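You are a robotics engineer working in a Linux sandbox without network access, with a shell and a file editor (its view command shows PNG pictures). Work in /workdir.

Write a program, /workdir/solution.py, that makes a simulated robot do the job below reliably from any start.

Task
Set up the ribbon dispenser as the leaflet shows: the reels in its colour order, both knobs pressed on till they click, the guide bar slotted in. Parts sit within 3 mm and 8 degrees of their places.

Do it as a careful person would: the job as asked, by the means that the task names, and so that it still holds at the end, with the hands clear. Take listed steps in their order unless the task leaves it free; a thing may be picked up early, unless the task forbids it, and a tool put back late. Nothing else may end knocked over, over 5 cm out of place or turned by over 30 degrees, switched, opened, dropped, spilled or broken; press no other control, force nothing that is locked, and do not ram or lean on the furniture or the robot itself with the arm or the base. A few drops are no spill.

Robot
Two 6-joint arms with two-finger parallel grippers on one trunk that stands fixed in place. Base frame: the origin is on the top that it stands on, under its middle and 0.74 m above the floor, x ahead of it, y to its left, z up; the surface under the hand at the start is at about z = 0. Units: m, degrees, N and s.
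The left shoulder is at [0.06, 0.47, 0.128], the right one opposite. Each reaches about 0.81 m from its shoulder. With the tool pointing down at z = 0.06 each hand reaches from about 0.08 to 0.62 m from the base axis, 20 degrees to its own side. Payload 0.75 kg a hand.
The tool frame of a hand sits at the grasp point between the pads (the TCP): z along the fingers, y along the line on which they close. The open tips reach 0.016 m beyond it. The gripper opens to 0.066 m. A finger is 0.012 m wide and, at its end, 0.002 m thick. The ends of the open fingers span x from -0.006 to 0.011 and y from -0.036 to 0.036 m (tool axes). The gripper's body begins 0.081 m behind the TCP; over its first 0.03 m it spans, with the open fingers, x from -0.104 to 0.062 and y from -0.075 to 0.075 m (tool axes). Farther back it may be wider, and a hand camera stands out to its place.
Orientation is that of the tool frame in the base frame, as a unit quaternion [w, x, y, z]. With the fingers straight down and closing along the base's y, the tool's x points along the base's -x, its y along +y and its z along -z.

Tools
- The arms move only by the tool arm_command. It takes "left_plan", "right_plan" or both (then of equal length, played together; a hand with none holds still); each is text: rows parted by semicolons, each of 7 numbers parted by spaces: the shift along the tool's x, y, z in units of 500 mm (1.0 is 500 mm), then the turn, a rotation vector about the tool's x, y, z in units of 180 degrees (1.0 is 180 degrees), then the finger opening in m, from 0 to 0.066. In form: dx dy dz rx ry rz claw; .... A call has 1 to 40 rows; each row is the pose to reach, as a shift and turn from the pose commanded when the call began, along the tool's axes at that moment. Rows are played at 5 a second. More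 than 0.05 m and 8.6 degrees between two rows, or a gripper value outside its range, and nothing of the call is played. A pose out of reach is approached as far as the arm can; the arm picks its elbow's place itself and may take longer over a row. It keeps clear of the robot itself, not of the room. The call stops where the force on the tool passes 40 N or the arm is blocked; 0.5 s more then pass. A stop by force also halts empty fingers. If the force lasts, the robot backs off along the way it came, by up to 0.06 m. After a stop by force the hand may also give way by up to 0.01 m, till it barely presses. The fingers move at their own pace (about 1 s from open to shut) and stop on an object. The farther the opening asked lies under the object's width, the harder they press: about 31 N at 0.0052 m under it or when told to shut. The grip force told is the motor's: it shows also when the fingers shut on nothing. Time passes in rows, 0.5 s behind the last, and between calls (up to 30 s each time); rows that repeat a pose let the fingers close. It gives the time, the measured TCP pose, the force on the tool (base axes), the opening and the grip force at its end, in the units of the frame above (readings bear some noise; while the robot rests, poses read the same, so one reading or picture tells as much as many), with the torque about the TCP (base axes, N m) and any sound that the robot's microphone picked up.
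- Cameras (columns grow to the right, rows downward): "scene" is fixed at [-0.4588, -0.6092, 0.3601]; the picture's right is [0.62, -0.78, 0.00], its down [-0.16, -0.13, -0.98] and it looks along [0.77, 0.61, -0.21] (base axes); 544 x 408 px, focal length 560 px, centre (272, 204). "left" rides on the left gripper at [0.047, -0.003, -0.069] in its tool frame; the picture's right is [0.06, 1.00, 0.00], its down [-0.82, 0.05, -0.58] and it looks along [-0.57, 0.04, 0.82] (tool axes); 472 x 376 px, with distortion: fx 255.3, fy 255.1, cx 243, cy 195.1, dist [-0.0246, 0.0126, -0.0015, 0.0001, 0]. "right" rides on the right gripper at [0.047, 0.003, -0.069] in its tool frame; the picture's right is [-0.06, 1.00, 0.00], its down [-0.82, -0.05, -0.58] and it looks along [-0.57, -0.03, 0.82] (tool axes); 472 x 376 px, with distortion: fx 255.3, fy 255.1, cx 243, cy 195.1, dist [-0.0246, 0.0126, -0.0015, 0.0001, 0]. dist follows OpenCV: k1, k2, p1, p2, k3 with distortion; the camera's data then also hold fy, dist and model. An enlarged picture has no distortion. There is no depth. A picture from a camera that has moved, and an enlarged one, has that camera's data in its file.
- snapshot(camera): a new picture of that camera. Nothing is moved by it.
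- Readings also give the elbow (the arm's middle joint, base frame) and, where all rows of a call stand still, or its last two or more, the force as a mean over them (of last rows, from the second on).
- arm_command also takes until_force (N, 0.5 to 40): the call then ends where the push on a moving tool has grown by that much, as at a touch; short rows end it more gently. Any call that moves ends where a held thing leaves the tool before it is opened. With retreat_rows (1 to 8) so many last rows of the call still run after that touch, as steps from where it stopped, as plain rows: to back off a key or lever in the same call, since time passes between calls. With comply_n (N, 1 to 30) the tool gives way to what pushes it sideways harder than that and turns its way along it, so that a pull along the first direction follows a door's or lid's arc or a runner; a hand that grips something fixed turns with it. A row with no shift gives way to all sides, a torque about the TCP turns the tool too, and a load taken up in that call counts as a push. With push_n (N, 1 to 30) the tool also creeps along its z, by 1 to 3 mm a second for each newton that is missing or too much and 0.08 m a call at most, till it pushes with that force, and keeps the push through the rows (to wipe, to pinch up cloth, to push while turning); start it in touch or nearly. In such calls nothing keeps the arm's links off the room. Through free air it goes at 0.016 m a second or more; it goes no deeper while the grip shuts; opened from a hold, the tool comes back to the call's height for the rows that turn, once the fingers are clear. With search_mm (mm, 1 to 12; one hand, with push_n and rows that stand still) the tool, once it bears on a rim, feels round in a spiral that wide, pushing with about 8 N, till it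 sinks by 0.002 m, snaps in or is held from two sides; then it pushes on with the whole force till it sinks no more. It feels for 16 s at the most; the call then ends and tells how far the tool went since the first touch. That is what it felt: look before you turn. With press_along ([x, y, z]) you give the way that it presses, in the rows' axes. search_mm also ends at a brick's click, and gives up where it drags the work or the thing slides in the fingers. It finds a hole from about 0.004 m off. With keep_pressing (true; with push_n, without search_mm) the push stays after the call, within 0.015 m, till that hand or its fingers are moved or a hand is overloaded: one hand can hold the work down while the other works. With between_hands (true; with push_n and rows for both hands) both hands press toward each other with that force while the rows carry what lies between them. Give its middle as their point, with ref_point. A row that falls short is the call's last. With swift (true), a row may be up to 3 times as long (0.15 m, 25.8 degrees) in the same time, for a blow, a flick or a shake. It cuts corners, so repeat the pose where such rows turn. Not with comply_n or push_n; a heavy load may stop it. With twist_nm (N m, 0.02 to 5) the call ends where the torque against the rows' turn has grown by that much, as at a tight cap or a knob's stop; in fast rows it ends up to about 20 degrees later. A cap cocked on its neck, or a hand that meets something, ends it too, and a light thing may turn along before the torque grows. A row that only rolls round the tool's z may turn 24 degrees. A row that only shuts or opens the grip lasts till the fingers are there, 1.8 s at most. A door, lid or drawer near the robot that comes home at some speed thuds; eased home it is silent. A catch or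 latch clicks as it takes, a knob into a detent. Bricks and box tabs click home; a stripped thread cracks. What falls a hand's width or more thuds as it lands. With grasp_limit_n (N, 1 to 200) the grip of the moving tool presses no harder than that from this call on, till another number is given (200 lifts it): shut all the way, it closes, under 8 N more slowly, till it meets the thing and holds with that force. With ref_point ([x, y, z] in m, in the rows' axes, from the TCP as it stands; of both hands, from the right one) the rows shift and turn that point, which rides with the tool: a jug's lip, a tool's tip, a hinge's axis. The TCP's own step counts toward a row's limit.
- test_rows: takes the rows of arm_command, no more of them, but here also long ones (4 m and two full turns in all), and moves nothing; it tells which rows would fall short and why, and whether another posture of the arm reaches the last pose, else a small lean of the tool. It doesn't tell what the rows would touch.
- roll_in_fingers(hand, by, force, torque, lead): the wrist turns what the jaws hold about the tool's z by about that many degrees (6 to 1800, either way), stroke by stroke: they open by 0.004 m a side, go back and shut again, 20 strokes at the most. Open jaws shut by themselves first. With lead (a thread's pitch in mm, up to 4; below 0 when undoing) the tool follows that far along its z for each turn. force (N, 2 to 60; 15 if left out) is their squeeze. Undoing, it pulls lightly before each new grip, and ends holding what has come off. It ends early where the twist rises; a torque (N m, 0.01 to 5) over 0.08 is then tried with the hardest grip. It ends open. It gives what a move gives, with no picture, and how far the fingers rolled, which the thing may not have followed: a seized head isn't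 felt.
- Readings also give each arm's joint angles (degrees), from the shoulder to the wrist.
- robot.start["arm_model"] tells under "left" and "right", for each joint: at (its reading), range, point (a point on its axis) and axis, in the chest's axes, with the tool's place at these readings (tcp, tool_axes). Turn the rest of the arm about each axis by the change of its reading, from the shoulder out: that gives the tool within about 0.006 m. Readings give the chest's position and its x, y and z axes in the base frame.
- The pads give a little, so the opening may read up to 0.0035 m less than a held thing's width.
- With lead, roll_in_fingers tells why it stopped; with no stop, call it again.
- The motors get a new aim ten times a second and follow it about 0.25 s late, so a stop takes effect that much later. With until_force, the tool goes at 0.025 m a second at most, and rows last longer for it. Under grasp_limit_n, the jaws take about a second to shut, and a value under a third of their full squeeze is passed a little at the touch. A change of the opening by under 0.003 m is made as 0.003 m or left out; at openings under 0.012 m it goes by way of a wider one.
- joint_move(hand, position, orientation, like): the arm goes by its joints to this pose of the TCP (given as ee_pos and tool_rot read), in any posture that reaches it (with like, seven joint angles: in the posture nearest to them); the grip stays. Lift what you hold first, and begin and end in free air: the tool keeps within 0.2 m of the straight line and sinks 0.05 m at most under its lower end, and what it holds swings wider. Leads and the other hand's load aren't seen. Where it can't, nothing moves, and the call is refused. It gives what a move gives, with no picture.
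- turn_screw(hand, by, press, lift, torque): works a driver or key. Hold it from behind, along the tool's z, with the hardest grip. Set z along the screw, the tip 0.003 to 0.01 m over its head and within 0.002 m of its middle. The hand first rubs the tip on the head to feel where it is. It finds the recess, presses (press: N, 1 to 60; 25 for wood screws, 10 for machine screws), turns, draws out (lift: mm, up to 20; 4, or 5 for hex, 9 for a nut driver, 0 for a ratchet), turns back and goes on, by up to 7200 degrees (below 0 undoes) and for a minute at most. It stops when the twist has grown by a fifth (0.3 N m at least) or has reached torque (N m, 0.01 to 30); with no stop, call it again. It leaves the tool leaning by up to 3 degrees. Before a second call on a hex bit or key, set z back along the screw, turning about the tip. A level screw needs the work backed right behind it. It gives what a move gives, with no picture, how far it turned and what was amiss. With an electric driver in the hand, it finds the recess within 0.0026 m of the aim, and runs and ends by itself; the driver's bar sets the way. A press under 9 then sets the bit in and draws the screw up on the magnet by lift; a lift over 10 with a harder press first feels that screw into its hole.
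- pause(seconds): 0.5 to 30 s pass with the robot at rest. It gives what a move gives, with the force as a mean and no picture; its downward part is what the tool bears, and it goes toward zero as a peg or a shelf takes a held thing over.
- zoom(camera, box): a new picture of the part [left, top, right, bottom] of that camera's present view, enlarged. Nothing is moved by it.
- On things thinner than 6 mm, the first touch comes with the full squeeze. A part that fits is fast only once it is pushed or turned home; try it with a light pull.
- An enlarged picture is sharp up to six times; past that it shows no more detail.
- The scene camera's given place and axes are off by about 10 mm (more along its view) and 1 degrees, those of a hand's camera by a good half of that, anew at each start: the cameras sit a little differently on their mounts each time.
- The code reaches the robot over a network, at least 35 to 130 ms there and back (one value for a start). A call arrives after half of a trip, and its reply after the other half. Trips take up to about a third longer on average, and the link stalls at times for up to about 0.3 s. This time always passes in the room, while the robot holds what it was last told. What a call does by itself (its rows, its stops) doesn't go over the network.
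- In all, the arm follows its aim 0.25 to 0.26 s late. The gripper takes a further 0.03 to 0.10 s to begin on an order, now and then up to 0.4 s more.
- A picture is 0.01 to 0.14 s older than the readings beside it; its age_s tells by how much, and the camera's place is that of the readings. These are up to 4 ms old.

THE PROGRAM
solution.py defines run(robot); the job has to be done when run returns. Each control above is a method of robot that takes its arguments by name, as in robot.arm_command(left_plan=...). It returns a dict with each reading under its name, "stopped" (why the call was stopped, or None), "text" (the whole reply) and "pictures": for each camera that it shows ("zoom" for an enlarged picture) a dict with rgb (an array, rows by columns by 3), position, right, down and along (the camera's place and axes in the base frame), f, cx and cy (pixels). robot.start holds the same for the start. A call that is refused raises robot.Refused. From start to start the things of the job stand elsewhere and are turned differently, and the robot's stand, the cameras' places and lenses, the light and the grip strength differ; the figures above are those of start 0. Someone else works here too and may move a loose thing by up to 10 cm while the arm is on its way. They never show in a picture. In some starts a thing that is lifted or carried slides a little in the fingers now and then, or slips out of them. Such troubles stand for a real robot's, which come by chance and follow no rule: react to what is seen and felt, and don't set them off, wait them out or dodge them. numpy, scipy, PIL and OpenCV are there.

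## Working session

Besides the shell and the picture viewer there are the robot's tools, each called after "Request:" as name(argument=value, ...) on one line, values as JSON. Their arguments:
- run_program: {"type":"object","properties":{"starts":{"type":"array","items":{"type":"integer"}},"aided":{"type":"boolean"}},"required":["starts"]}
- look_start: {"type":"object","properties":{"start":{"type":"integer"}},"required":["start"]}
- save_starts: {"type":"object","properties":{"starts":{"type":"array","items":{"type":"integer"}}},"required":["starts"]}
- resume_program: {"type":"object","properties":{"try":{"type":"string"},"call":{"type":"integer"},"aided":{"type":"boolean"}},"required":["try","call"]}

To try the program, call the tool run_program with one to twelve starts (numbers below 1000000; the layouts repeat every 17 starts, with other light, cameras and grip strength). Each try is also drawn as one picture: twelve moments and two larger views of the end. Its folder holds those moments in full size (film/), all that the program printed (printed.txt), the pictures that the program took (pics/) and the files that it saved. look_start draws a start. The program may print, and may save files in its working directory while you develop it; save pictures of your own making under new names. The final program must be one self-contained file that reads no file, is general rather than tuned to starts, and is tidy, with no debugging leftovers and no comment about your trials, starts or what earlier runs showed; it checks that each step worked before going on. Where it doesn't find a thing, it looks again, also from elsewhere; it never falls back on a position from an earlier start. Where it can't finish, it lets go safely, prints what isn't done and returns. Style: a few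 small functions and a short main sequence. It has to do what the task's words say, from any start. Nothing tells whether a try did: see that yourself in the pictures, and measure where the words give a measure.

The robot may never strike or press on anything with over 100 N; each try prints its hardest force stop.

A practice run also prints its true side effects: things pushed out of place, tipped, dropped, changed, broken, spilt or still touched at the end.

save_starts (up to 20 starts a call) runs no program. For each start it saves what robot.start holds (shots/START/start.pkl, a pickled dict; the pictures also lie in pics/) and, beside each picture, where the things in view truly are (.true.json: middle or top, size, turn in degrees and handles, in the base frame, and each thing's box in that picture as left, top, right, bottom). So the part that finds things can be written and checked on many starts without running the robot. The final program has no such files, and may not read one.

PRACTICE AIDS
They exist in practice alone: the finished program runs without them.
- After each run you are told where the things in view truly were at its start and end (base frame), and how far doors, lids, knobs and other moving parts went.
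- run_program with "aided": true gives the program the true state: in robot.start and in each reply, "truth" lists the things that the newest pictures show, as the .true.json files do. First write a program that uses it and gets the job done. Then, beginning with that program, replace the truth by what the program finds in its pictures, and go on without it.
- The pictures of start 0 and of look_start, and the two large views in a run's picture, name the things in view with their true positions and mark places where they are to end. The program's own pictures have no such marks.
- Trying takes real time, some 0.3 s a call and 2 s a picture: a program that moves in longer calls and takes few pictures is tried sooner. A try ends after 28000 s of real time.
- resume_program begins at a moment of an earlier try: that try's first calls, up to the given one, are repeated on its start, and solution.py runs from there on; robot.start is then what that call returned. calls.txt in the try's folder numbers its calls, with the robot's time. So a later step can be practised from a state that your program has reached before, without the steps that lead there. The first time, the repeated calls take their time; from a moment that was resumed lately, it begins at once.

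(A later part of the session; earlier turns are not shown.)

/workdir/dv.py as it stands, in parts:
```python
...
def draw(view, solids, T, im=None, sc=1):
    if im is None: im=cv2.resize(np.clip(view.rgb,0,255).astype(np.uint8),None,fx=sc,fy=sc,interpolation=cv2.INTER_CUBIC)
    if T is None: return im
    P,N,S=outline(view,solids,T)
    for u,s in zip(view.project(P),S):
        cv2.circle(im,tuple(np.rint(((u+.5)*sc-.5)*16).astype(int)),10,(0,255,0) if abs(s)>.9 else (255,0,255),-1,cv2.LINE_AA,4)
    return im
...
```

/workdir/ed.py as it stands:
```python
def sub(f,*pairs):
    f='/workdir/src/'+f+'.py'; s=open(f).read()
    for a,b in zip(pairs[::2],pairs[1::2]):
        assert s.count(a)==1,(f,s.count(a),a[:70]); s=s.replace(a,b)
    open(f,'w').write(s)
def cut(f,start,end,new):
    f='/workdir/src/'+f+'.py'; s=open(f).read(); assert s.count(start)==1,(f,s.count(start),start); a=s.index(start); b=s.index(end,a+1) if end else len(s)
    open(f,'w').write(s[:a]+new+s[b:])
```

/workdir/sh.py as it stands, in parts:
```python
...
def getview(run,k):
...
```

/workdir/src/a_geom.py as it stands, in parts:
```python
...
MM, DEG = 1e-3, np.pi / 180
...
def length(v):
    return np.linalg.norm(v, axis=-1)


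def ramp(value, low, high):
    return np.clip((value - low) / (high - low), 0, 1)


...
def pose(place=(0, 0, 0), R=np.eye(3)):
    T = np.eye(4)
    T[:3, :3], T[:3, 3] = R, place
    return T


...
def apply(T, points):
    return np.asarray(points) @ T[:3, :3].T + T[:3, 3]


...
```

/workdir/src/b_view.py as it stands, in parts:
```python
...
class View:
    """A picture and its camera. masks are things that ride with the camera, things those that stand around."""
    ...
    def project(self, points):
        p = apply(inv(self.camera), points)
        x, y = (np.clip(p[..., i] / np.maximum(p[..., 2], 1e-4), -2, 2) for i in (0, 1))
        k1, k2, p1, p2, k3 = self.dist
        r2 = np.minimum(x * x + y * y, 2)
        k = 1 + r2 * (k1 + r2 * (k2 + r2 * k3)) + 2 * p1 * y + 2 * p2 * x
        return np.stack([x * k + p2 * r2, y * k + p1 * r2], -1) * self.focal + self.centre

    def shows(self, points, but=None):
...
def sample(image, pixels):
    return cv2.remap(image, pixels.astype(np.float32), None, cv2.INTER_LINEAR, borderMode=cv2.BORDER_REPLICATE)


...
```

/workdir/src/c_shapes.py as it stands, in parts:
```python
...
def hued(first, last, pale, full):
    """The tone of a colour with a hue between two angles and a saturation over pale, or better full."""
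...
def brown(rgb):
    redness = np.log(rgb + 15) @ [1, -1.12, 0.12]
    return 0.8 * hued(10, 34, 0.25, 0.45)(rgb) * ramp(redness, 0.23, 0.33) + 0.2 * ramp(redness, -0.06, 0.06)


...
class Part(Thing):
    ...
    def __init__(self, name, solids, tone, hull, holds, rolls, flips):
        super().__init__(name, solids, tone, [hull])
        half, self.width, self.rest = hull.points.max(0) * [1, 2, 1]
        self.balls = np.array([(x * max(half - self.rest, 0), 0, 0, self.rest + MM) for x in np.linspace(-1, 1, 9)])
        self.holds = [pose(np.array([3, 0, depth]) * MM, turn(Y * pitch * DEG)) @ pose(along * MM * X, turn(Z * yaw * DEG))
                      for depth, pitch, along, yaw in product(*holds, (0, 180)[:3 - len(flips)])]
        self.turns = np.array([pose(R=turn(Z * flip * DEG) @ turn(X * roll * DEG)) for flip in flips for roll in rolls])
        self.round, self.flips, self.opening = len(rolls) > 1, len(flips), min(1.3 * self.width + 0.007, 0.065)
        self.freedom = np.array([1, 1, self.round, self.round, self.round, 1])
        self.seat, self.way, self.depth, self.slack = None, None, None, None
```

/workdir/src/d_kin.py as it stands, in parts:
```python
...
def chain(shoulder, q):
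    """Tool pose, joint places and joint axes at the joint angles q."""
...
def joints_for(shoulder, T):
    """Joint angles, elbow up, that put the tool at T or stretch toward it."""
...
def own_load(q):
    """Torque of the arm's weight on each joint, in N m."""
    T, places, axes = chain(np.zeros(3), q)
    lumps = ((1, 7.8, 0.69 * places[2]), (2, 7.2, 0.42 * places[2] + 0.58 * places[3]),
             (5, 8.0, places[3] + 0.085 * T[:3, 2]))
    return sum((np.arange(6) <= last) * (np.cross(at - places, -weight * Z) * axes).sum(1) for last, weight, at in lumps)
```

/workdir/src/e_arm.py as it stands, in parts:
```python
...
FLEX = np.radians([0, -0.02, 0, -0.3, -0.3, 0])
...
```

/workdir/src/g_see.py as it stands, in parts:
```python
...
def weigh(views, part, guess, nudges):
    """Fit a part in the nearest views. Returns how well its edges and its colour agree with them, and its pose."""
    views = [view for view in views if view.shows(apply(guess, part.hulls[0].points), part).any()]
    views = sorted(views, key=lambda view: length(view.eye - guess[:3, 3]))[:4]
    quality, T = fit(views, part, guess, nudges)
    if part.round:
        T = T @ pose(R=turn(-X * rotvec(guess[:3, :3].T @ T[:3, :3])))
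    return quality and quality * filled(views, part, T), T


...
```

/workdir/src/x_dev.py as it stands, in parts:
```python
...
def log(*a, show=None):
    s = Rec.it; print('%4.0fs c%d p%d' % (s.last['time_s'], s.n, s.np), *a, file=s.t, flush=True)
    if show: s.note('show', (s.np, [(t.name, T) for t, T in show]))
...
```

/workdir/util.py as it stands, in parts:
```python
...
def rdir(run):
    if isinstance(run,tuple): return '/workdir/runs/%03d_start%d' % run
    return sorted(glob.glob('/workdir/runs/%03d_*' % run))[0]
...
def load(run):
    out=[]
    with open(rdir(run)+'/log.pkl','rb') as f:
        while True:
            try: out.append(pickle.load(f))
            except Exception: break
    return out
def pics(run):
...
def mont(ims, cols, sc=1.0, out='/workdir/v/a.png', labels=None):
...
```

Request:
run_program(starts=[18,19,20,21,23,24,25,26,27,28,30,33], aided=true)

```text
start 18: the program ran to its end; ended at 1557 s after 1179 calls; force stops 0; side effects: none; picture: runs/017_start18/film.png
truly, at the start (base frame, m): dispenser stand middle [0.296, 0.065, 0.051], turned 174.0 degrees; ribbon reel middle [0.39, 0.402, 0.042], turned -51.0 degrees; ribbon reel middle [0.243, -0.304, 0.042], turned -34.0 degrees; ribbon reel middle [0.25, 0.406, 0.042], turned -180.0 degrees; ribbon reel middle [0.253, -0.137, 0.042], turned 65.0 degrees; ribbon reel middle [0.428, 0.295, 0.011], turned -115.0 degrees; ribbon reel middle [0.411, -0.146, 0.021], turned -170.0 degrees; guide bar middle [0.195, -0.27, 0.028], turned -90.0 degrees; end knob middle [0.24, 0.256, 0.029], turned -11.0 degrees; end knob middle [0.25, -0.201, 0.029], turned 180.0 degrees; reel and bar board middle [0.275, -0.27, 0.013], turned -90.0 degrees; ribbon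 dispenser leaflet middle [0.529, -0.006, 0.133], turned -90.0 degrees; reel board middle [0.277, 0.32, 0.01], turned -101.0 degrees
truly, at the end (base frame, m): dispenser stand middle [0.292, 0.058, 0.051], turned 172.0 degrees; ribbon reel middle [0.359, 0.033, 0.083], turned -8.0 degrees; ribbon reel middle [0.335, 0.036, 0.083], turned 172.0 degrees; ribbon reel middle [0.312, 0.04, 0.083], turned 172.0 degrees; ribbon reel middle [0.266, 0.046, 0.083], turned -8.0 degrees; ribbon reel middle [0.243, 0.05, 0.083], turned -8.0 degrees; ribbon reel middle [0.221, 0.053, 0.083], turned 172.0 degrees; guide bar middle [0.195, -0.27, 0.028], turned -90.0 degrees; end knob middle [0.383, 0.029, 0.084], turned 82.0 degrees; end knob middle [0.196, 0.057, 0.084], turned -98.0 degrees; reel board middle [0.275, 0.32, 0.01], turned -101.0 degrees; reel and bar board middle [0.275, -0.27, 0.013], turned -90.0 degrees
Trying again: the pink reel is not where it was
Trying again: the knob did not go in
Trying again: the knob did not go in
Trying again: the knob did not go in
Trying again: the guide bar has not been found
Trying again: the guide bar has not been found
Trying again: the guide bar has not been found
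Trying again: the guide bar has not been found
Trying again: the guide bar has not been found
Trying again: the guide bar has not been found
Trying again: the guide bar has not been found
Trying again: the guide bar has not been found
Not done: the guide bar is not in its place

start 19: the program ran to its end; ended at 739 s after 608 calls; force stops 0; side effects: none; picture: runs/017_start19/film.png
truly, at the start (base frame, m): dispenser stand middle [0.286, 0.023, 0.051], turned -46.0 degrees; ribbon reel middle [0.293, 0.413, 0.042], turned -75.0 degrees; ribbon reel middle [0.311, -0.328, 0.042], turned -62.0 degrees; ribbon reel middle [0.452, 0.209, 0.011], turned 149.0 degrees; ribbon reel middle [0.315, -0.569, 0.027], turned 172.0 degrees; ribbon reel middle [0.416, 0.379, 0.042], turned 180.0 degrees; ribbon reel middle [0.424, -0.288, 0.042], turned 34.0 degrees; guide bar middle [0.249, -0.257, 0.028], turned -92.0 degrees; end knob middle [0.286, 0.238, 0.029], turned -1.0 degrees; end knob middle [0.307, -0.19, 0.029], turned 177.0 degrees; ribbon dispenser leaflet middle [0.575, 0.042, 0.133], turned -91.0 degrees; reel board middle [0.312, 0.307, 0.01], turned -91.0 degrees; reel and bar board middle [0.329, -0.261, 0.013], turned -92.0 degrees
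truly, at the end (base frame, m): dispenser stand middle [0.285, 0.024, 0.051], turned -46.0 degrees; ribbon reel middle [0.247, 0.085, 0.083], turned -46.0 degrees; ribbon reel middle [0.263, 0.068, 0.083], turned -46.0 degrees; ribbon reel middle [0.28, 0.051, 0.083], turned -46.0 degrees; ribbon reel middle [0.312, 0.017, 0.083], turned -46.0 degrees; ribbon reel middle [0.329, 0.0, 0.083], turned -46.0 degrees; ribbon reel middle [0.344, -0.015, 0.083], turned -46.0 degrees; guide bar middle [0.254, -0.007, 0.045], turned 134.0 degrees; end knob middle [0.23, 0.102, 0.084], turned -136.0 degrees; end knob middle [0.362, -0.034, 0.084], turned 44.0 degrees; reel and bar board middle [0.328, -0.26, 0.013], turned -92.0 degrees; reel board middle [0.312, 0.307, 0.01], turned -91.0 degrees
Trying again: the guide bar has not been found
Trying again: the guide bar is not where it was
The dispenser is set up.

start 20: the program ran to its end; ended at 687 s after 532 calls; force stops 0; side effects: none; picture: runs/017_start20/film.png
truly, at the start (base frame, m): dispenser stand middle [0.291, 0.003, 0.051], turned 170.0 degrees; ribbon reel middle [0.414, 0.421, 0.011], turned 36.0 degrees; ribbon reel middle [0.477, -0.413, 0.042], turned 32.0 degrees; ribbon reel middle [0.349, 0.343, 0.042], turned -12.0 degrees; ribbon reel middle [0.373, -0.345, 0.042], turned -179.0 degrees; ribbon reel middle [0.459, 0.243, 0.042], turned 39.0 degrees; ribbon reel middle [0.498, -0.208, 0.024], turned 45.0 degrees; guide bar middle [0.29, -0.306, 0.028], turned -86.0 degrees; end knob middle [0.338, 0.182, 0.029], turned -2.0 degrees; end knob middle [0.34, -0.232, 0.029], turned -176.0 degrees; reel and bar board middle [0.37, -0.299, 0.013], turned -86.0 degrees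; ribbon dispenser leaflet middle [0.613, 0.011, 0.133], turned -92.0 degrees; reel board middle [0.365, 0.251, 0.01], turned -92.0 degrees
truly, at the end (base frame, m): dispenser stand middle [0.288, 0.0, 0.051], turned 168.0 degrees; ribbon reel middle [0.353, -0.029, 0.083], turned 169.0 degrees; ribbon reel middle [0.331, -0.024, 0.083], turned -12.0 degrees; ribbon reel middle [0.308, -0.02, 0.083], turned -12.0 degrees; ribbon reel middle [0.264, -0.01, 0.083], turned 168.0 degrees; ribbon reel middle [0.239, -0.005, 0.083], turned 168.0 degrees; ribbon reel middle [0.217, 0.0, 0.083], turned 168.0 degrees; guide bar middle [0.334, 0.035, 0.054], turned -12.0 degrees; end knob middle [0.193, 0.005, 0.084], turned 78.0 degrees; end knob middle [0.378, -0.035, 0.084], turned 78.0 degrees; reel board middle [0.362, 0.251, 0.01], turned -93.0 degrees; reel and bar board middle [0.364, -0.299, 0.013], turned -86.0 degrees
Trying again: the guide bar does not sit in the fingers
The dispenser is set up.

start 21: the program ran to its end; ended at 621 s after 508 calls; force stops 0; side effects: none; picture: runs/017_start21/film.png
truly, at the start (base frame, m): dispenser stand middle [0.288, 0.023, 0.051], turned 111.0 degrees; ribbon reel middle [0.282, 0.433, 0.042], turned 133.0 degrees; ribbon reel middle [0.383, -0.326, 0.042], turned 96.0 degrees; ribbon reel middle [0.451, 0.229, 0.011], turned -44.0 degrees; ribbon reel middle [0.462, -0.242, 0.011], turned -48.0 degrees; ribbon reel middle [0.468, 0.375, 0.011], turned 141.0 degrees; ribbon reel middle [0.446, -0.192, 0.011], turned 85.0 degrees; guide bar middle [0.223, -0.283, 0.028], turned -94.0 degrees; end knob middle [0.284, 0.261, 0.029], turned -5.0 degrees; end knob middle [0.283,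 -0.217, 0.029], turned 176.0 degrees; reel and bar board middle [0.303, -0.288, 0.013], turned -94.0 degrees; ribbon dispenser leaflet middle [0.571, 0.031, 0.133], turned -91.0 degrees; reel board middle [0.314, 0.328, 0.01], turned -95.0 degrees
truly, at the end (base frame, m): dispenser stand middle [0.288, 0.023, 0.051], turned 111.0 degrees; ribbon reel middle [0.282, 0.433, 0.042], turned 133.0 degrees; ribbon reel middle [0.383, -0.326, 0.042], turned 96.0 degrees; ribbon reel middle [0.282, -0.004, 0.083], turned 111.0 degrees; ribbon reel middle [0.462, -0.242, 0.011], turned -48.0 degrees; ribbon reel middle [0.468, 0.375, 0.011], turned 141.0 degrees; ribbon reel middle [0.446, -0.192, 0.011], turned 85.0 degrees; guide bar middle [0.223, -0.283, 0.028], turned -94.0 degrees; end knob middle [0.284, 0.261, 0.029], turned -5.0 degrees; end knob middle [0.283, -0.217, 0.029], turned 176.0 degrees; reel board middle [0.314, 0.328, 0.01], turned -95.0 degrees; reel and bar board middle [0.303, -0.288, 0.013], turned -94.0 degrees
Trying again: no camera gets above the stand
Trying again: no camera gets above the stand
Trying again: no camera gets above the stand
Trying again: no camera gets above the stand
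Trying again: no camera gets above the stand
Trying again: no camera gets above the stand
Trying again: no camera gets above the stand
Trying again: no camera gets above the stand
Trying again: no camera gets above the stand
Trying again: no camera gets above the stand
Trying again: no camera gets above the stand
Trying again: no camera gets above the stand
Not done: the blue reel is not in its place; the yellow reel is not in its place; the pink reel is not in its place; the red reel is not in its place; the purple reel is not in its place; the knob is not in its place; the knob is not in its place; the guide bar is not in its place; the knobs have not both clicked

start 23: the program ran to its end; ended at 754 s after 610 calls; force stops 0; side effects: none; picture: runs/017_start23/film.png
truly, at the start (base frame, m): dispenser stand middle [0.303, 0.016, 0.051], turned 167.0 degrees; ribbon reel middle [0.325, 0.481, 0.042], turned -130.0 degrees; ribbon reel middle [0.472, -0.28, 0.042], turned -9.0 degrees; ribbon reel middle [0.332, 0.247, 0.042], turned -84.0 degrees; ribbon reel middle [0.356, -0.234, 0.042], turned 102.0 degrees; ribbon reel middle [0.427, 0.409, 0.042], turned -175.0 degrees; ribbon reel middle [0.368, -0.319, 0.042], turned 136.0 degrees; guide bar middle [0.298, -0.27, 0.028], turned -82.0 degrees; end knob middle [0.33, 0.286, 0.029], turned 4.0 degrees; end knob middle [0.344, -0.194, 0.029], turned -173.0 degrees; reel and bar board middle [0.378, -0.26, 0.013], turned -82.0 degrees; ribbon dispenser leaflet middle [0.621, 0.02, 0.133], turned -90.0 degrees; reel board middle [0.351, 0.357, 0.01], turned -87.0 degrees
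truly, at the end (base frame, m): dispenser stand middle [0.302, 0.014, 0.051], turned 167.0 degrees; ribbon reel middle [0.367, -0.017, 0.083], turned -13.0 degrees; ribbon reel middle [0.343, -0.011, 0.083], turned -14.0 degrees; ribbon reel middle [0.32, -0.006, 0.083], turned -13.0 degrees; ribbon reel middle [0.277, 0.005, 0.083], turned -13.0 degrees; ribbon reel middle [0.252, 0.011, 0.083], turned 167.0 degrees; ribbon reel middle [0.231, 0.016, 0.083], turned -13.0 degrees; guide bar middle [0.312, 0.057, 0.045], turned 167.0 degrees; end knob middle [0.206, 0.022, 0.084], turned -103.0 degrees; end knob middle [0.39, -0.022, 0.084], turned 77.0 degrees; reel board middle [0.351, 0.357, 0.01], turned -87.0 degrees; reel and bar board middle [0.372, -0.26, 0.013], turned -82.0 degrees
Trying again: the guide bar is not where it was
The dispenser is set up.

start 24: the program ran to its end; ended at 691 s after 582 calls; force stops 0; side effects: none; picture: runs/017_start24/film.png
truly, at the start (base frame, m): dispenser stand middle [0.282, 0.036, 0.051], turned 30.0 degrees; ribbon reel middle [0.44, 0.429, 0.042], turned -130.0 degrees; ribbon reel middle [0.293, -0.336, 0.042], turned 134.0 degrees; ribbon reel middle [0.39, 0.215, 0.042], turned 177.0 degrees; ribbon reel middle [0.378, -0.508, 0.027], turned -12.0 degrees; ribbon reel middle [0.406, 0.331, 0.042], turned -65.0 degrees; ribbon reel middle [0.37, -0.145, 0.042], turned -90.0 degrees; guide bar middle [0.245, -0.22, 0.028], turned -90.0 degrees; end knob middle [0.284, 0.284, 0.029], turned -9.0 degrees; end knob middle [0.301, -0.15, 0.029], turned 180.0 degrees; reel and bar board middle [0.325, -0.22, 0.013], turned -90.0 degrees; ribbon dispenser leaflet middle [0.57,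 0.046, 0.133], turned -92.0 degrees; reel board middle [0.319, 0.349, 0.01], turned -99.0 degrees
truly, at the end (base frame, m): dispenser stand middle [0.279, 0.036, 0.051], turned 31.0 degrees; ribbon reel middle [0.212, 0.014, 0.083], turned 31.0 degrees; ribbon reel middle [0.231, 0.025, 0.083], turned 31.0 degrees; ribbon reel middle [0.251, 0.037, 0.083], turned 31.0 degrees; ribbon reel middle [0.29, 0.06, 0.083], turned 31.0 degrees; ribbon reel middle [0.311, 0.072, 0.083], turned -149.0 degrees; ribbon reel middle [0.331, 0.084, 0.083], turned -149.0 degrees; guide bar middle [0.301, -0.002, 0.045], turned 31.0 degrees; end knob middle [0.353, 0.097, 0.084], turned 121.0 degrees; end knob middle [0.19, 0.001, 0.084], turned -59.0 degrees; reel board middle [0.319, 0.349, 0.01], turned -99.0 degrees; reel and bar board middle [0.325, -0.22, 0.013], turned -90.0 degrees
Trying again: the guide bar is not where it was
The dispenser is set up.

start 25: the program ran to its end; ended at 1293 s after 985 calls; force stops 0; side effects: none; picture: runs/017_start25/film.png
truly, at the start (base frame, m): dispenser stand middle [0.28, 0.051, 0.051], turned -95.0 degrees; ribbon reel middle [0.344, 0.484, 0.042], turned 132.0 degrees; ribbon reel middle [0.259, -0.222, 0.042], turned 66.0 degrees; ribbon reel middle [0.383, 0.395, 0.042], turned 168.0 degrees; ribbon reel middle [0.432, -0.304, 0.011], turned 2.0 degrees; ribbon reel middle [0.261, 0.478, 0.042], turned -56.0 degrees; ribbon reel middle [0.541, -0.255, 0.027], turned 95.0 degrees; guide bar middle [0.201, -0.229, 0.028], turned -93.0 degrees; end knob middle [0.24, 0.295, 0.029], turned -9.0 degrees; end knob middle [0.26, -0.163, 0.029], turned 176.0 degrees; reel and bar board middle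 [0.28, -0.234, 0.013], turned -93.0 degrees; reel board middle [0.276, 0.359, 0.01], turned -100.0 degrees; ribbon dispenser leaflet middle [0.525, 0.065, 0.133], turned -90.0 degrees
truly, at the end (base frame, m): dispenser stand middle [0.281, 0.053, 0.051], turned -94.0 degrees; ribbon reel middle [0.302, 0.121, 0.083], turned 85.0 degrees; ribbon reel middle [0.3, 0.097, 0.083], turned 85.0 degrees; ribbon reel middle [0.298, 0.074, 0.083], turned 86.0 degrees; ribbon reel middle [0.294, 0.028, 0.083], turned 86.0 degrees; ribbon reel middle [0.292, 0.004, 0.083], turned -94.0 degrees; ribbon reel middle [0.291, -0.018, 0.083], turned 85.0 degrees; guide bar middle [0.241, 0.098, 0.055], turned -94.0 degrees; end knob middle [0.304, 0.146, 0.084], turned -4.0 degrees; end knob middle [0.289, -0.043, 0.084], turned -4.0 degrees; reel board middle [0.275, 0.359, 0.01], turned -100.0 degrees; reel and bar board middle [0.28, -0.234, 0.013], turned -94.0 degrees
Trying again: the guide bar has not been found
Trying again: the guide bar has not been found
Trying again: the guide bar is gone from where it was
Trying again: the guide bar has not been found
Trying again: the guide bar has not been found
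Trying again: the guide bar has not been found
Trying again: the guide bar is not where it was
Trying again: the guide bar has not been found
Trying again: the guide bar has not been found
Trying again: the guide bar has not been found
Trying again: the guide bar has not been found
Trying again: the guide bar has not been found
Not done: the guide bar is not in its place

start 26: the program ran to its end; ended at 1107 s after 936 calls; force stops 0; side effects: none; picture: runs/017_start26/film.png
truly, at the start (base frame, m): dispenser stand middle [0.333, 0.063, 0.051], turned -52.0 degrees; ribbon reel middle [0.423, 0.491, 0.042], turned 111.0 degrees; ribbon reel middle [0.443, -0.314, 0.042], turned -18.0 degrees; ribbon reel middle [0.478, 0.282, 0.042], turned 3.0 degrees; ribbon reel middle [0.336, -0.342, 0.042], turned 177.0 degrees; ribbon reel middle [0.46, 0.361, 0.042], turned -164.0 degrees; ribbon reel middle [0.455, -0.144, 0.042], turned 126.0 degrees; guide bar middle [0.269, -0.234, 0.028], turned -99.0 degrees; end knob middle [0.338, 0.305, 0.029], turned 11.0 degrees; end knob middle [0.335, -0.174, 0.029], turned 171.0 degrees; reel and bar board middle [0.348, -0.247, 0.013], turned -99.0 degrees; ribbon dispenser leaflet middle [0.622, 0.065, 0.133], turned -90.0 degrees; reel board middle [0.349, 0.378, 0.01], turned -79.0 degrees
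truly, at the end (base frame, m): dispenser stand middle [0.337, 0.06, 0.051], turned -51.0 degrees; ribbon reel middle [0.304, 0.124, 0.083], turned 129.0 degrees; ribbon reel middle [0.319, 0.105, 0.083], turned 130.0 degrees; ribbon reel middle [0.334, 0.087, 0.083], turned -51.0 degrees; ribbon reel middle [0.362, 0.052, 0.083], turned -51.0 degrees; ribbon reel middle [0.378, 0.033, 0.083], turned 129.0 degrees; ribbon reel middle [0.393, 0.015, 0.083], turned 129.0 degrees; guide bar middle [0.303, 0.032, 0.045], turned -51.0 degrees; end knob middle [0.289, 0.143, 0.084], turned -141.0 degrees; end knob middle [0.408, -0.004, 0.084], turned 39.0 degrees; reel and bar board middle [0.342, -0.246, 0.013], turned -99.0 degrees; reel board middle [0.349, 0.378, 0.01], turned -79.0 degrees
Trying again: the guide bar has not been found
Trying again: the guide bar has not been found
Trying again: the guide bar is not where it was
Trying again: the guide bar does not stay in its seat
The dispenser is set up.

start 27: the program ran to its end; ended at 179 s after 120 calls; force stops 0; side effects: none; picture: runs/017_start27/film.png
truly, at the start (base frame, m): dispenser stand middle [0.277, 0.101, 0.051], turned 9.0 degrees; ribbon reel middle [0.296, 0.431, 0.042], turned 32.0 degrees; ribbon reel middle [0.313, -0.252, 0.042], turned 169.0 degrees; ribbon reel middle [0.397, 0.193, 0.023], turned -159.0 degrees; ribbon reel middle [0.413, -0.156, 0.042], turned -37.0 degrees; ribbon reel middle [0.395, 0.53, 0.011], turned -76.0 degrees; ribbon reel middle [0.439, -0.301, 0.042], turned -58.0 degrees; guide bar middle [0.238, -0.203, 0.028], turned -80.0 degrees; end knob middle [0.304, 0.28, 0.029], turned 5.0 degrees; end knob middle [0.281, -0.125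, 0.029], turned -170.0 degrees; reel and bar board middle [0.317, -0.19, 0.013], turned -80.0 degrees; ribbon dispenser leaflet middle [0.566, 0.038, 0.133], turned -89.0 degrees; reel board middle [0.322, 0.352, 0.01], turned -85.0 degrees
truly, at the end (base frame, m): dispenser stand middle [0.277, 0.101, 0.051], turned 9.0 degrees; ribbon reel middle [0.296, 0.431, 0.042], turned 32.0 degrees; ribbon reel middle [0.313, -0.252, 0.042], turned 169.0 degrees; ribbon reel middle [0.397, 0.193, 0.023], turned -159.0 degrees; ribbon reel middle [0.413, -0.156, 0.042], turned -37.0 degrees; ribbon reel middle [0.395, 0.53, 0.011], turned -76.0 degrees; ribbon reel middle [0.439, -0.301, 0.042], turned -58.0 degrees; guide bar middle [0.238, -0.203, 0.028], turned -80.0 degrees; end knob middle [0.304, 0.28, 0.029], turned 5.0 degrees; end knob middle [0.281, -0.125, 0.029], turned -170.0 degrees; reel board middle [0.322, 0.352, 0.01], turned -85.0 degrees; reel and bar board middle [0.317, -0.19, 0.013], turned -80.0 degrees
Trying again: no clear way for the left arm
Trying again: no clear way for the left arm
Trying again: no clear way for the left arm
Trying again: no clear way for the left arm
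Trying again: no clear way for the left arm
Trying again: no clear way for the left arm
Trying again: no clear way for the left arm
Trying again: no clear way for the left arm
Trying again: no clear way for the left arm
Trying again: no clear way for the left arm
Trying again: no clear way for the left arm
Trying again: no clear way for the left arm
Not done: the red reel is not in its place; the yellow reel is not in its place; the green reel is not in its place; the blue reel is not in its place; the purple reel is not in its place; the pink reel is not in its place; the knob is not in its place; the knob is not in its place; the guide bar is not in its place; the knobs have not both clicked

start 28: the program ran to its end; ended at 1371 s after 909 calls; force stops 0; side effects: none; picture: runs/017_start28/film.png
truly, at the start (base frame, m): dispenser stand middle [0.289, 0.059, 0.051], turned 47.0 degrees; ribbon reel middle [0.356, 0.443, 0.042], turned 46.0 degrees; ribbon reel middle [0.515, -0.35, 0.011], turned -88.0 degrees; ribbon reel middle [0.442, 0.49, 0.042], turned 148.0 degrees; ribbon reel middle [0.659, -0.213, 0.027], turned -87.0 degrees; ribbon reel middle [0.51, 0.205, 0.011], turned 138.0 degrees; ribbon reel middle [0.357, -0.321, 0.042], turned 145.0 degrees; guide bar middle [0.293, -0.254, 0.028], turned -92.0 degrees; end knob middle [0.333, 0.3, 0.029], turned 1.0 degrees; end knob middle [0.35, -0.186, 0.029], turned 178.0 degrees; reel and bar board middle [0.372, -0.257, 0.013], turned -92.0 degrees; ribbon dispenser leaflet middle [0.633, 0.086, 0.133], turned -90.0 degrees; reel board middle [0.357, 0.37, 0.01], turned -90.0 degrees
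truly, at the end (base frame, m): dispenser stand middle [0.287, 0.06, 0.051], turned 46.0 degrees; ribbon reel middle [0.228, 0.019, 0.083], turned -133.0 degrees; ribbon reel middle [0.245, 0.037, 0.083], turned -134.0 degrees; ribbon reel middle [0.26, 0.053, 0.083], turned 46.0 degrees; ribbon reel middle [0.292, 0.088, 0.083], turned -133.0 degrees; ribbon reel middle [0.309, 0.105, 0.083], turned 47.0 degrees; ribbon reel middle [0.324, 0.121, 0.083], turned 46.0 degrees; guide bar middle [0.32, 0.031, 0.055], turned -134.0 degrees; end knob middle [0.342, 0.139, 0.084], turned -43.0 degrees; end knob middle [0.212, 0.002, 0.084], turned -43.0 degrees; reel board middle [0.352, 0.37, 0.01], turned -91.0 degrees; reel and bar board middle [0.372, -0.257, 0.013], turned -92.0 degrees
Trying again: the guide bar is gone from where it was
Trying again: the guide bar is not where it was
Trying again: the guide bar is not where it was
Trying again: the guide bar is not where it was
Trying again: the guide bar is not where it was
Trying again: the guide bar is not where it was
Trying again: the guide bar is not where it was
Trying again: the guide bar is not where it was
Trying again: the guide bar is not where it was
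Trying again: the guide bar is not where it was
Trying again: the guide bar is not where it was
Trying again: the guide bar is not where it was
Not done: the guide bar is not in its place

start 30: the program ran to its end; ended at 1294 s after 905 calls; force stops 0; side effects: none; picture: runs/017_start30/film.png
truly, at the start (base frame, m): dispenser stand middle [0.315, 0.015, 0.051], turned -90.0 degrees; ribbon reel middle [0.571, 0.372, 0.027], turned -84.0 degrees; ribbon reel middle [0.411, -0.2, 0.042], turned 171.0 degrees; ribbon reel middle [0.41, 0.218, 0.042], turned -65.0 degrees; ribbon reel middle [0.376, -0.356, 0.042], turned -150.0 degrees; ribbon reel middle [0.406, 0.441, 0.042], turned -12.0 degrees; ribbon reel middle [0.327, -0.116, 0.024], turned -90.0 degrees; guide bar middle [0.232, -0.257, 0.028], turned -104.0 degrees; end knob middle [0.282, 0.254, 0.029], turned 3.0 degrees; end knob middle [0.303, -0.204, 0.029], turned 165.0 degrees; reel and bar board middle [0.31, -0.277, 0.013], turned -104.0 degrees; ribbon dispenser leaflet middle [0.576, -0.02, 0.133], turned -91.0 degrees; reel board middle [0.304, 0.324, 0.01], turned -88.0 degrees
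truly, at the end (base frame, m): dispenser stand middle [0.316, 0.015, 0.051], turned -90.0 degrees; ribbon reel middle [0.33, 0.086, 0.083], turned -90.0 degrees; ribbon reel middle [0.331, 0.061, 0.083], turned -90.0 degrees; ribbon reel middle [0.331, 0.038, 0.083], turned -90.0 degrees; ribbon reel middle [0.331, -0.009, 0.083], turned -90.0 degrees; ribbon reel middle [0.331, -0.031, 0.083], turned -90.0 degrees; ribbon reel middle [0.331, -0.055, 0.083], turned -89.0 degrees; guide bar middle [0.272, 0.039, 0.044], turned -98.0 degrees; end knob middle [0.33, 0.11, 0.084], turned -180.0 degrees; end knob middle [0.331, -0.079, 0.084], turned 0.0 degrees; reel and bar board middle [0.309, -0.277, 0.013], turned -104.0 degrees; reel board middle [0.304, 0.324, 0.01], turned -88.0 degrees
Trying again: the knob is not where it was
Trying again: the grip on the guide bar failed
Trying again: the guide bar is gone from where it was
Trying again: the guide bar is gone from where it was
Trying again: the guide bar is gone from where it was
Trying again: no grip on the guide bar
Trying again: the guide bar is gone from where it was
Trying again: the guide bar is gone from where it was
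Trying again: the guide bar is gone from where it was
Trying again: no grip on the guide bar
Trying again: no grip on the guide bar
Trying again: the guide bar is gone from where it was
Not done: the guide bar is not in its place

start 33: the program ran to its end; ended at 1503 s after 1083 calls; force stops 0; side effects: none; picture: runs/017_start33/film.png
truly, at the start (base frame, m): dispenser stand middle [0.271, 0.043, 0.051], turned 8.0 degrees; ribbon reel middle [0.306, 0.525, 0.011], turned -131.0 degrees; ribbon reel middle [0.412, -0.157, 0.021], turned -157.0 degrees; ribbon reel middle [0.406, 0.222, 0.018], turned 171.0 degrees; ribbon reel middle [0.255, -0.317, 0.042], turned -153.0 degrees; ribbon reel middle [0.27, 0.423, 0.042], turned 85.0 degrees; ribbon reel middle [0.259, -0.097, 0.042], turned -1.0 degrees; guide bar middle [0.195, -0.22, 0.028], turned -90.0 degrees; end knob middle [0.247, 0.281, 0.029], turned -2.0 degrees; end knob middle [0.25, -0.151, 0.029], turned 180.0 degrees; ribbon dispenser leaflet middle [0.525, 0.065, 0.133], turned -90.0 degrees; reel and bar board middle [0.275, -0.22, 0.013], turned -90.0 degrees; reel board middle [0.274, 0.349, 0.01], turned -92.0 degrees
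truly, at the end (base frame, m): dispenser stand middle [0.271, 0.044, 0.051], turned 8.0 degrees; ribbon reel middle [0.198, 0.049, 0.083], turned -171.0 degrees; ribbon reel middle [0.223, 0.052, 0.083], turned 9.0 degrees; ribbon reel middle [0.246, 0.056, 0.083], turned 8.0 degrees; ribbon reel middle [0.292, 0.063, 0.083], turned -172.0 degrees; ribbon reel middle [0.314, 0.066, 0.083], turned -171.0 degrees; ribbon reel middle [0.338, 0.069, 0.083], turned 8.0 degrees; guide bar middle [0.195, -0.22, 0.028], turned -90.0 degrees; end knob middle [0.362, 0.073, 0.084], turned 98.0 degrees; end knob middle [0.175, 0.045, 0.084], turned 98.0 degrees; reel board middle [0.274, 0.349, 0.01], turned -93.0 degrees; reel and bar board middle [0.275, -0.22, 0.013], turned -90.0 degrees
Trying again: the yellow reel is not where it was
Trying again: the yellow reel is not where it was
Trying again: the stand is not where it was
Trying again: the guide bar has not been found
Trying again: the grip on the guide bar failed
Trying again: the guide bar has not been found
Trying again: the grip on the guide bar failed
Trying again: the guide bar has not been found
Trying again: the grip on the guide bar failed
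Trying again: the guide bar has not been found
Trying again: the grip on the guide bar failed
Trying again: the guide bar has not been found
Not done: the guide bar is not in its place
```

```bash
cd /workdir
for s in 18 19 20 25 33; do echo == $s; grep 'guide bar\|rock\|TROUBLE' runs/017_start$s/log.txt | grep -v absent | cut -c1-120 | head -11; done; echo; grep -h 'absent guide' runs/017*/log.txt | awk '{print $NF}' | sort -n | awk '{a[NR]=$1} END{print a[1],a[int(NR/2)],a[int(NR*0.9)],a[NR]}';  grep -h 'absent knob' runs/017*/log.txt | awk '{print $NF}' | sort -n | tail -1; grep -h 'inspect knob' runs/017*/log.txt | awk '{print $6}' | sort -n | head -3;  grep -h 'inspect .* reel' runs/017*/log.txt | awk '{print $7}' | sort -n | head -3
```

```text
== 18
  79s c48 p23 found guide bar 0.10 [ 0.252 -0.206  0.032 -0.109 -0.012  0.994]
 157s c87 p41   inspect guide bar -inf False
 210s c137 p65   inspect guide bar -inf False
 268s c190 p94   inspect guide bar -inf False
 280s c195 p97 TROUBLE the pink reel is not where it was
 327s c234 p119   inspect guide bar -inf False
 327s c234 p119 found guide bar 0.04 [ 0.218 -0.331  0.026 -0.164  0.573  0.803]
 396s c284 p148   inspect guide bar -inf False
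 434s c315 p163   inspect guide bar -inf False
 579s c407 p208   inspect guide bar -inf False
 641s c483 p253 TROUBLE the knob did not go in
== 19
  76s c49 p23 found guide bar 0.13 [ 0.292  0.253  0.025  0.032 -0.162  0.986]
 172s c109 p55   inspect guide bar 0.05 False
 216s c148 p73   inspect guide bar 0.03 False
 257s c185 p91   inspect guide bar 0.03 False
 279s c208 p103   inspect guide bar 0.05 False
 358s c283 p137   inspect guide bar 0.03 False
 397s c326 p162   inspect guide bar 0.06 False
 437s c363 p179   inspect guide bar 0.04 False
 474s c403 p202   inspect guide bar 0.06 False
 517s c444 p225   inspect guide bar 0.04 False
 550s c464 p225 TROUBLE the guide bar has not been found
== 20
  80s c51 p23 found guide bar 0.41 [ 0.286 -0.269  0.029 -0.073  0.997  0.002]
 608s c462 p213 move guide bar right cost 4.7 pitch 10 [0.1   0.08  0.013]
 638s c481 p218 move guide bar left cost 1.5 pitch 0 False
 677s c526 p238 TROUBLE the guide bar does not sit in the fingers
== 25
  78s c48 p23 found guide bar 0.11 [ 0.227 -0.268  0.104  0.126  0.975  0.185]
 160s c104 p55   inspect guide bar -inf False
 216s c154 p82   inspect guide bar -inf False
 284s c209 p107   inspect guide bar -inf False
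 327s c252 p132   inspect guide bar -inf False
 369s c297 p158   inspect guide bar -inf False
 415s c345 p185   inspect guide bar -inf False
 460s c398 p216   inspect guide bar -inf False
 509s c453 p247   inspect guide bar -inf False
 543s c472 p247 TROUBLE the guide bar has not been found
 598s c515 p269   inspect guide bar -inf False
== 33
  74s c49 p23 found guide bar 0.07 [ 0.319  0.033  0.044  0.996 -0.006  0.092]
 225s c142 p69   inspect guide bar 0.04 False
 243s c160 p79   inspect guide bar 0.04 False
 289s c216 p112   inspect guide bar -inf False
 309s c235 p122   inspect guide bar 0.04 False
 339s c242 p125 TROUBLE the yellow reel is not where it was
 386s c282 p147   inspect guide bar 0.04 False
 386s c282 p147 found guide bar 0.08 [ 0.283 -0.034  0.083 -0.36  -0.489  0.795]
 436s c289 p150 TROUBLE the yellow reel is not where it was
 483s c329 p172   inspect guide bar 0.04 False
 483s c329 p172 found guide bar 0.38 [ 0.202 -0.259  0.071 -0.039  0.864 -0.502]

0.01 0.04 0.40 0.41
0.01
0.35
0.36
0.36
0.22
0.23
0.23
```

```bash
cd /workdir && cat t32.py | head -30; cat > t40.py <<'E'
"""offline views of a run with the final calibration: views_of(run, ks)"""
from sh import *
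def notes(run,kind): return {x[0]:x[1] for n,kw,x in load(run) if n=='note' and kw==kind}
def views_of(run,ks,things=None):
    P=pics(run); N=notes(run,'view'); C=list(notes(run,'cell').values())[0]; out=[]
    for k in ks:
        v,_=getview(run,k); side=P[k]['cam']; a=C['arms'][side=='right']; r=P[k]['read']
        R=Rotation.from_quat(np.roll(r[side+'_tool_rot'],-1)).as_matrix(); rd=joints_for(a['shoulder'],pose(r[side+'_ee_pos'],R))
        cam=chain(a['shoulder'],rd+a['errors']+FLEX*own_load(rd))[0]@a['mount']
        w=View(P[k],cam,v.masks,v.things if things is None else things,a['gains']); w.truth=v.truth; out.append(w)
    return out
if __name__=='__main__':
    ims=[]
    for s in (18,19,25,33):
        V=views_of((17,s),range(14,24)); tr=[t for v in V for t in v.truth if t['name']=='guide bar'][0]; c=np.array(tr['centre'])
        V=sorted([v for v in V if v.shows(c[None])[0]],key=lambda v:length(v.eye-c))
        for v in V[:2]:
            ims+=[draw(v,None,sc=0.8),cv2.resize((brown(v.rgb)*255).astype(np.uint8),None,fx=0.8,fy=0.8)]
    mont(ims,4)
E
python t40.py
```

```text
from t27 import *
def cell_of(run,which=-1):
    L=load(run); d=[v[1] for n,kw,v in L if n=='note' and kw=='cell'][which]
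    def init(self, robot, side, things): vars(self).update(d['arms'][side == 'right'], robot=robot, things=things, held=None)
    Arm.__init__=init; cell=Cell(None)
    cell.things += [Thing('board', BOARD, wood, BOARD + RAILS) for t in d['things'] if t['name'] == 'board']
    for t, v in zip(cell.things, d['things']): vars(t).update(v)
    cell.reels.sort(key=lambda reel: abs(reel.seat[0, 3]))
    return cell
if __name__=='__main__':
  for s in (0,12,5):
    c=cell_of((14,s)); R=[r for n,kw,r in load((14,s)) if n=='arm_command']
    for r in R[-9:]:
        for a in c.arms: a.note(r)
        A,B=[a.balls(a.read) for a in c.arms]; D=length(A[:,None,:3]-B[:,:3])-A[:,3:]-B[:,3]; i,j=np.unravel_index(D.argmin(),D.shape)
        print(s,round(D.min()/MM),(apply(inv(chain(c.arms[0].shoulder,c.arms[0].read)[0]),A[i,:3])/MM).round(),(apply(inv(chain(c.arms[1].shoulder,c.arms[1].read)[0]),B[j,:3])/MM).round(),[(inv(c.stand.pose)@a.tool)[:3,2].round(2) for a in c.arms],r['left_force'],r['right_force'])
    print(R[-2]['text'][:300].split('\n')[0])
```

View /workdir/v/a.png

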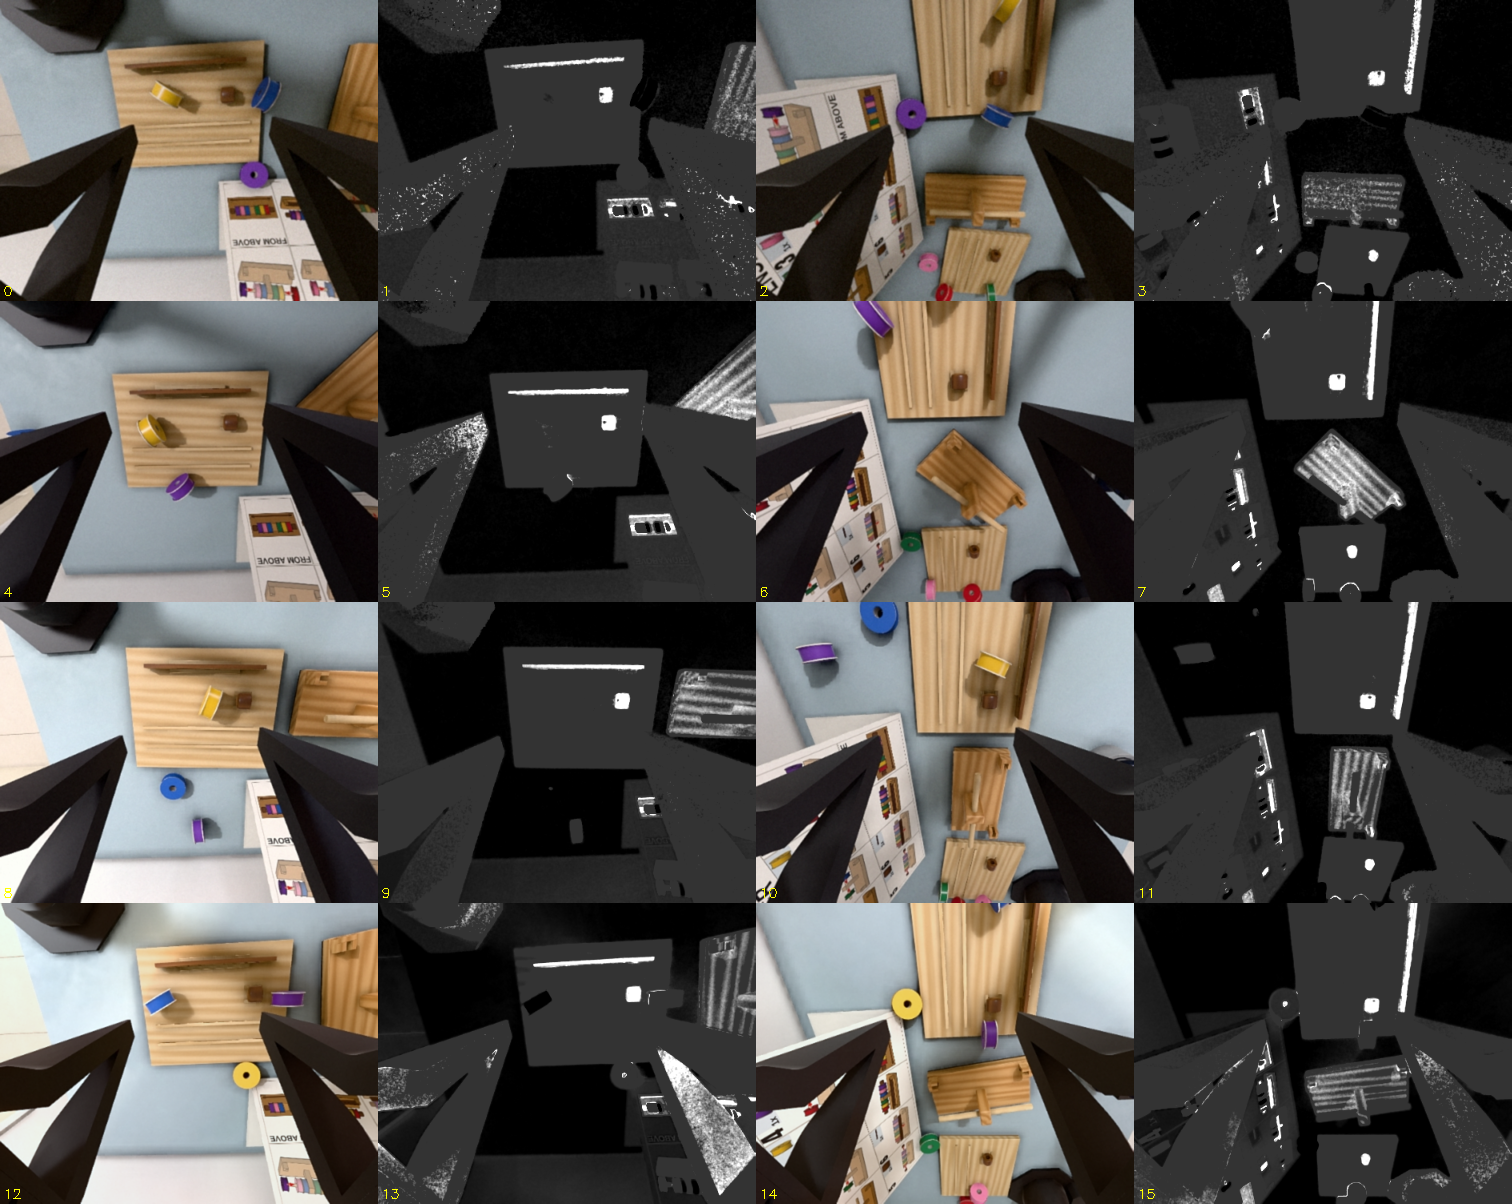

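```bash
cd /workdir && python - <<'E'
from ed import *
sub('c_shapes',"len(rolls) > 1","len(rolls) > 2")
sub('g_see',"""    if part.round:
        T = T @""","""    T = T @""")
E
cat > t41.py <<'E'
from t40 import *
for run in [(16,0),(16,5),(16,12)]+[(17,s) for s in (18,19,20,21,23,24,25,26,28,30,33)]:
    V=views_of(run,range(14,24)); C=list(notes(run,'cell').values())[0]; S=[t['pose'] for t in C['things'] if t['name']=='stand'][0]
    tr=[t for v in V for t in v.truth if t['name']=='guide bar'][0]; c=np.array(tr['centre']); o=[]
    pts=apply(S,[(x*MM,y*MM,0.024) for x in range(-80,80,2) for y in range(-50,-10,2)])
    st=np.vstack([sample(v.rgb,v.project(pts)[None])[0,v.shows(pts,[t for t in v.things if t.name=='stand'][0])] for v in V[1::2]])
    v=min([v for v in V[1::2] if v.shows(c[None]+0.01*Z)[0]],key=lambda v:length(v.eye-c)); p=v.project(c).astype(int); w=v.rgb[max(p[1]-15,0):p[1]+15,p[0]-15:p[0]+15]; b=w[cv2.erode((brown(w)>0.8).astype(np.uint8),np.ones((3,3)))>0]
    for a in (st,b):
        r=np.log(a+15)@[1,-1.12,0.12]; r2=np.log(a+5)@[1,-1.3,0.3]; o+=[np.median(a,0).round(),np.percentile(r,[5,50,95]).round(2),np.percentile(r2,[5,50,95]).round(2)]
    print(run[1],*o); load.cache_clear()
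E
python t41.py | head -20
```

```text
0 [149. 104.  58.] [0.24 0.27 0.3 ] [0.17 0.18 0.2 ] [74. 41. 12.] [0.36 0.39 0.4 ] [0.22 0.26 0.29]
5 [121.  81.  35.] [0.24 0.26 0.29] [0.11 0.15 0.17] [126.  80.  45.] [0.33 0.34 0.35] [0.26 0.27 0.29]
12 [147. 104.  59.] [0.23 0.25 0.29] [0.16 0.17 0.19] [124.  79.  46.] [0.32 0.35 0.36] [0.26 0.29 0.31]
18 [140. 100.  51.] [0.15 0.24 0.27] [0.08 0.13 0.16] [104.  64.  27.] [0.32 0.35 0.37] [0.2  0.25 0.28]
19 [131.  88.  42.] [0.24 0.28 0.31] [0.16 0.18 0.2 ] [109.  66.  34.] [0.34 0.37 0.38] [0.26 0.29 0.32]
20 [102.  69.  34.] [0.17 0.28 0.32] [0.12 0.18 0.21] [104.  63.  35.] [0.34 0.36 0.38] [0.28 0.31 0.33]
21 [134.  93.  47.] [0.24 0.26 0.29] [0.15 0.17 0.18] [133.  85.  52.] [0.33 0.34 0.34] [0.27 0.28 0.29]
numpy/_core/fromnumeric.py:3860: RuntimeWarning: Mean of empty slice.
  return _methods._mean(a, axis=axis, dtype=dtype,
numpy/_core/_methods.py:136: RuntimeWarning: invalid value encountered in divide
  ret = um.true_divide(
Traceback (most recent call last):
  File "/workdir/t41.py", line 9, in <module>
    r=np.log(a+15)@[1,-1.12,0.12]; r2=np.log(a+5)@[1,-1.3,0.3]; o+=[np.median(a,0).round(),np.percentile(r,[5,50,95]).round(2),np.percentile(r2,[5,50,95]).round(2)]
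                                                                                           ~~~~~~~~~~~~~^^^^^^^^^^^^^
IndexError: index -1 is out of bounds for axis 0 with size 0
```

```bash
cd /workdir && cat > t42.py <<'E'
from t40 import *
ims=[]
def b2(rgb):
    r=np.log(rgb+10)@[1,-1.2,0.2]
    return 0.8*hued(10,34,0.25,0.45)(rgb)*ramp(r,0.22,0.29)+0.2*ramp(r,-0.06,0.06)
for s in (19,23,24,28,30,25):
    run=(17,s); k=[int(l.split()[2][1:]) for l in open(rdir(run)+'/log.txt') if 'inspect knob' in l][-1]
    v,S=getview(run,k); im=draw(v,None,sc=0.7)
    ims+=[im]+[cv2.resize((f(v.rgb)*255).astype(np.uint8),None,fx=0.7,fy=0.7) for f in (brown,b2)]; load.cache_clear()
mont(ims,6)
E
python t42.py; for s in 19 20 23 24 26 28; do echo == $s; grep 'guide bar\|TROUBLE' runs/017_start$s/log.txt | grep -v 'absent\|False' | cut -c1-100 | tail -4; done; tail -12 runs/017_start20/log.txt | cut -c1-100
```

```text
== 19
 626s c509 p248 found guide bar 0.23 [ 0.49  -0.066  0.084  0.016  0.996  0.087]
 630s c511 p249 TROUBLE the guide bar is not where it was
 661s c537 p261 found guide bar 0.72 [ 0.256 -0.254  0.025  0.027  0.999  0.021]
 730s c603 p289   inspect guide bar 0.33 [0.6 0.2]
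== 20
  80s c51 p23 found guide bar 0.41 [ 0.286 -0.269  0.029 -0.073  0.997  0.002]
 608s c462 p213 move guide bar right cost 4.7 pitch 10 [0.1   0.08  0.013]
 677s c526 p238 TROUBLE the guide bar does not sit in the fingers
== 23
 602s c483 p238 TROUBLE the guide bar is not where it was
 639s c511 p251 move guide bar right cost 4.8 pitch 10 [0.1   0.08  0.013]
 705s c571 p276   inspect guide bar 0.52 [20.8  1.5]
 745s c605 p291   inspect guide bar 0.41 [0.7 0.7]
== 24
 598s c514 p273 found guide bar 0.20 [ 0.481 -0.061  0.066  0.263  0.959 -0.108]
 606s c516 p274 TROUBLE the guide bar is not where it was
 638s c543 p286 found guide bar 0.68 [ 0.248 -0.22   0.028  0.002  1.     0.004]
 681s c577 p301   inspect guide bar 0.42 [0.6 0.3]
== 26
 917s c764 p380 TROUBLE the guide bar does not stay in its seat
1000s c837 p414   inspect guide bar 0.49 [18.5  0.8]
1050s c884 p435   inspect guide bar 0.45 [19.1  0.9]
1098s c931 p456   inspect guide bar 0.44 [0.8 0.4]
== 28
1183s c790 p356 TROUBLE the guide bar is not where it was
1230s c821 p370 TROUBLE the guide bar is not where it was
1278s c852 p384 TROUBLE the guide bar is not where it was
1361s c903 p406 TROUBLE the guide bar is not where it was
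 670s c518 p234   off [17.2  2.5]
 672s c520 p235   hold 0.47 [-0.1  0.   0.2  0.  -8.9 -0.3]
 672s c520 p235   stand 0.65 [ 0.   0.1  0.  -0.4  0.  -0. ]
 672s c520 p235   off [16.9  3. ]
 673s c522 p236   hold 0.40 [-0.1  0.   0.3 -0.2 -9.3 -0.3]
 673s c522 p236   stand 0.59 [ 0.  -0.3  0.3  0.1  0.  -0.1]
 673s c522 p236   off [16.9  3.6]
 675s c524 p237   hold 0.43 [-0.   0.   0.1  0.2 -9.2 -0.7]
 675s c524 p237   stand 0.54 [-0.5  0.4  0.1 -0.  -0.3  0.2]
 675s c524 p237   off [15.5  2.9]
 677s c526 p238   hold 0.06 [ 0.  0.  0. -0. -0.  0.]
 677s c526 p238 TROUBLE the guide bar does not sit in the fingers
```

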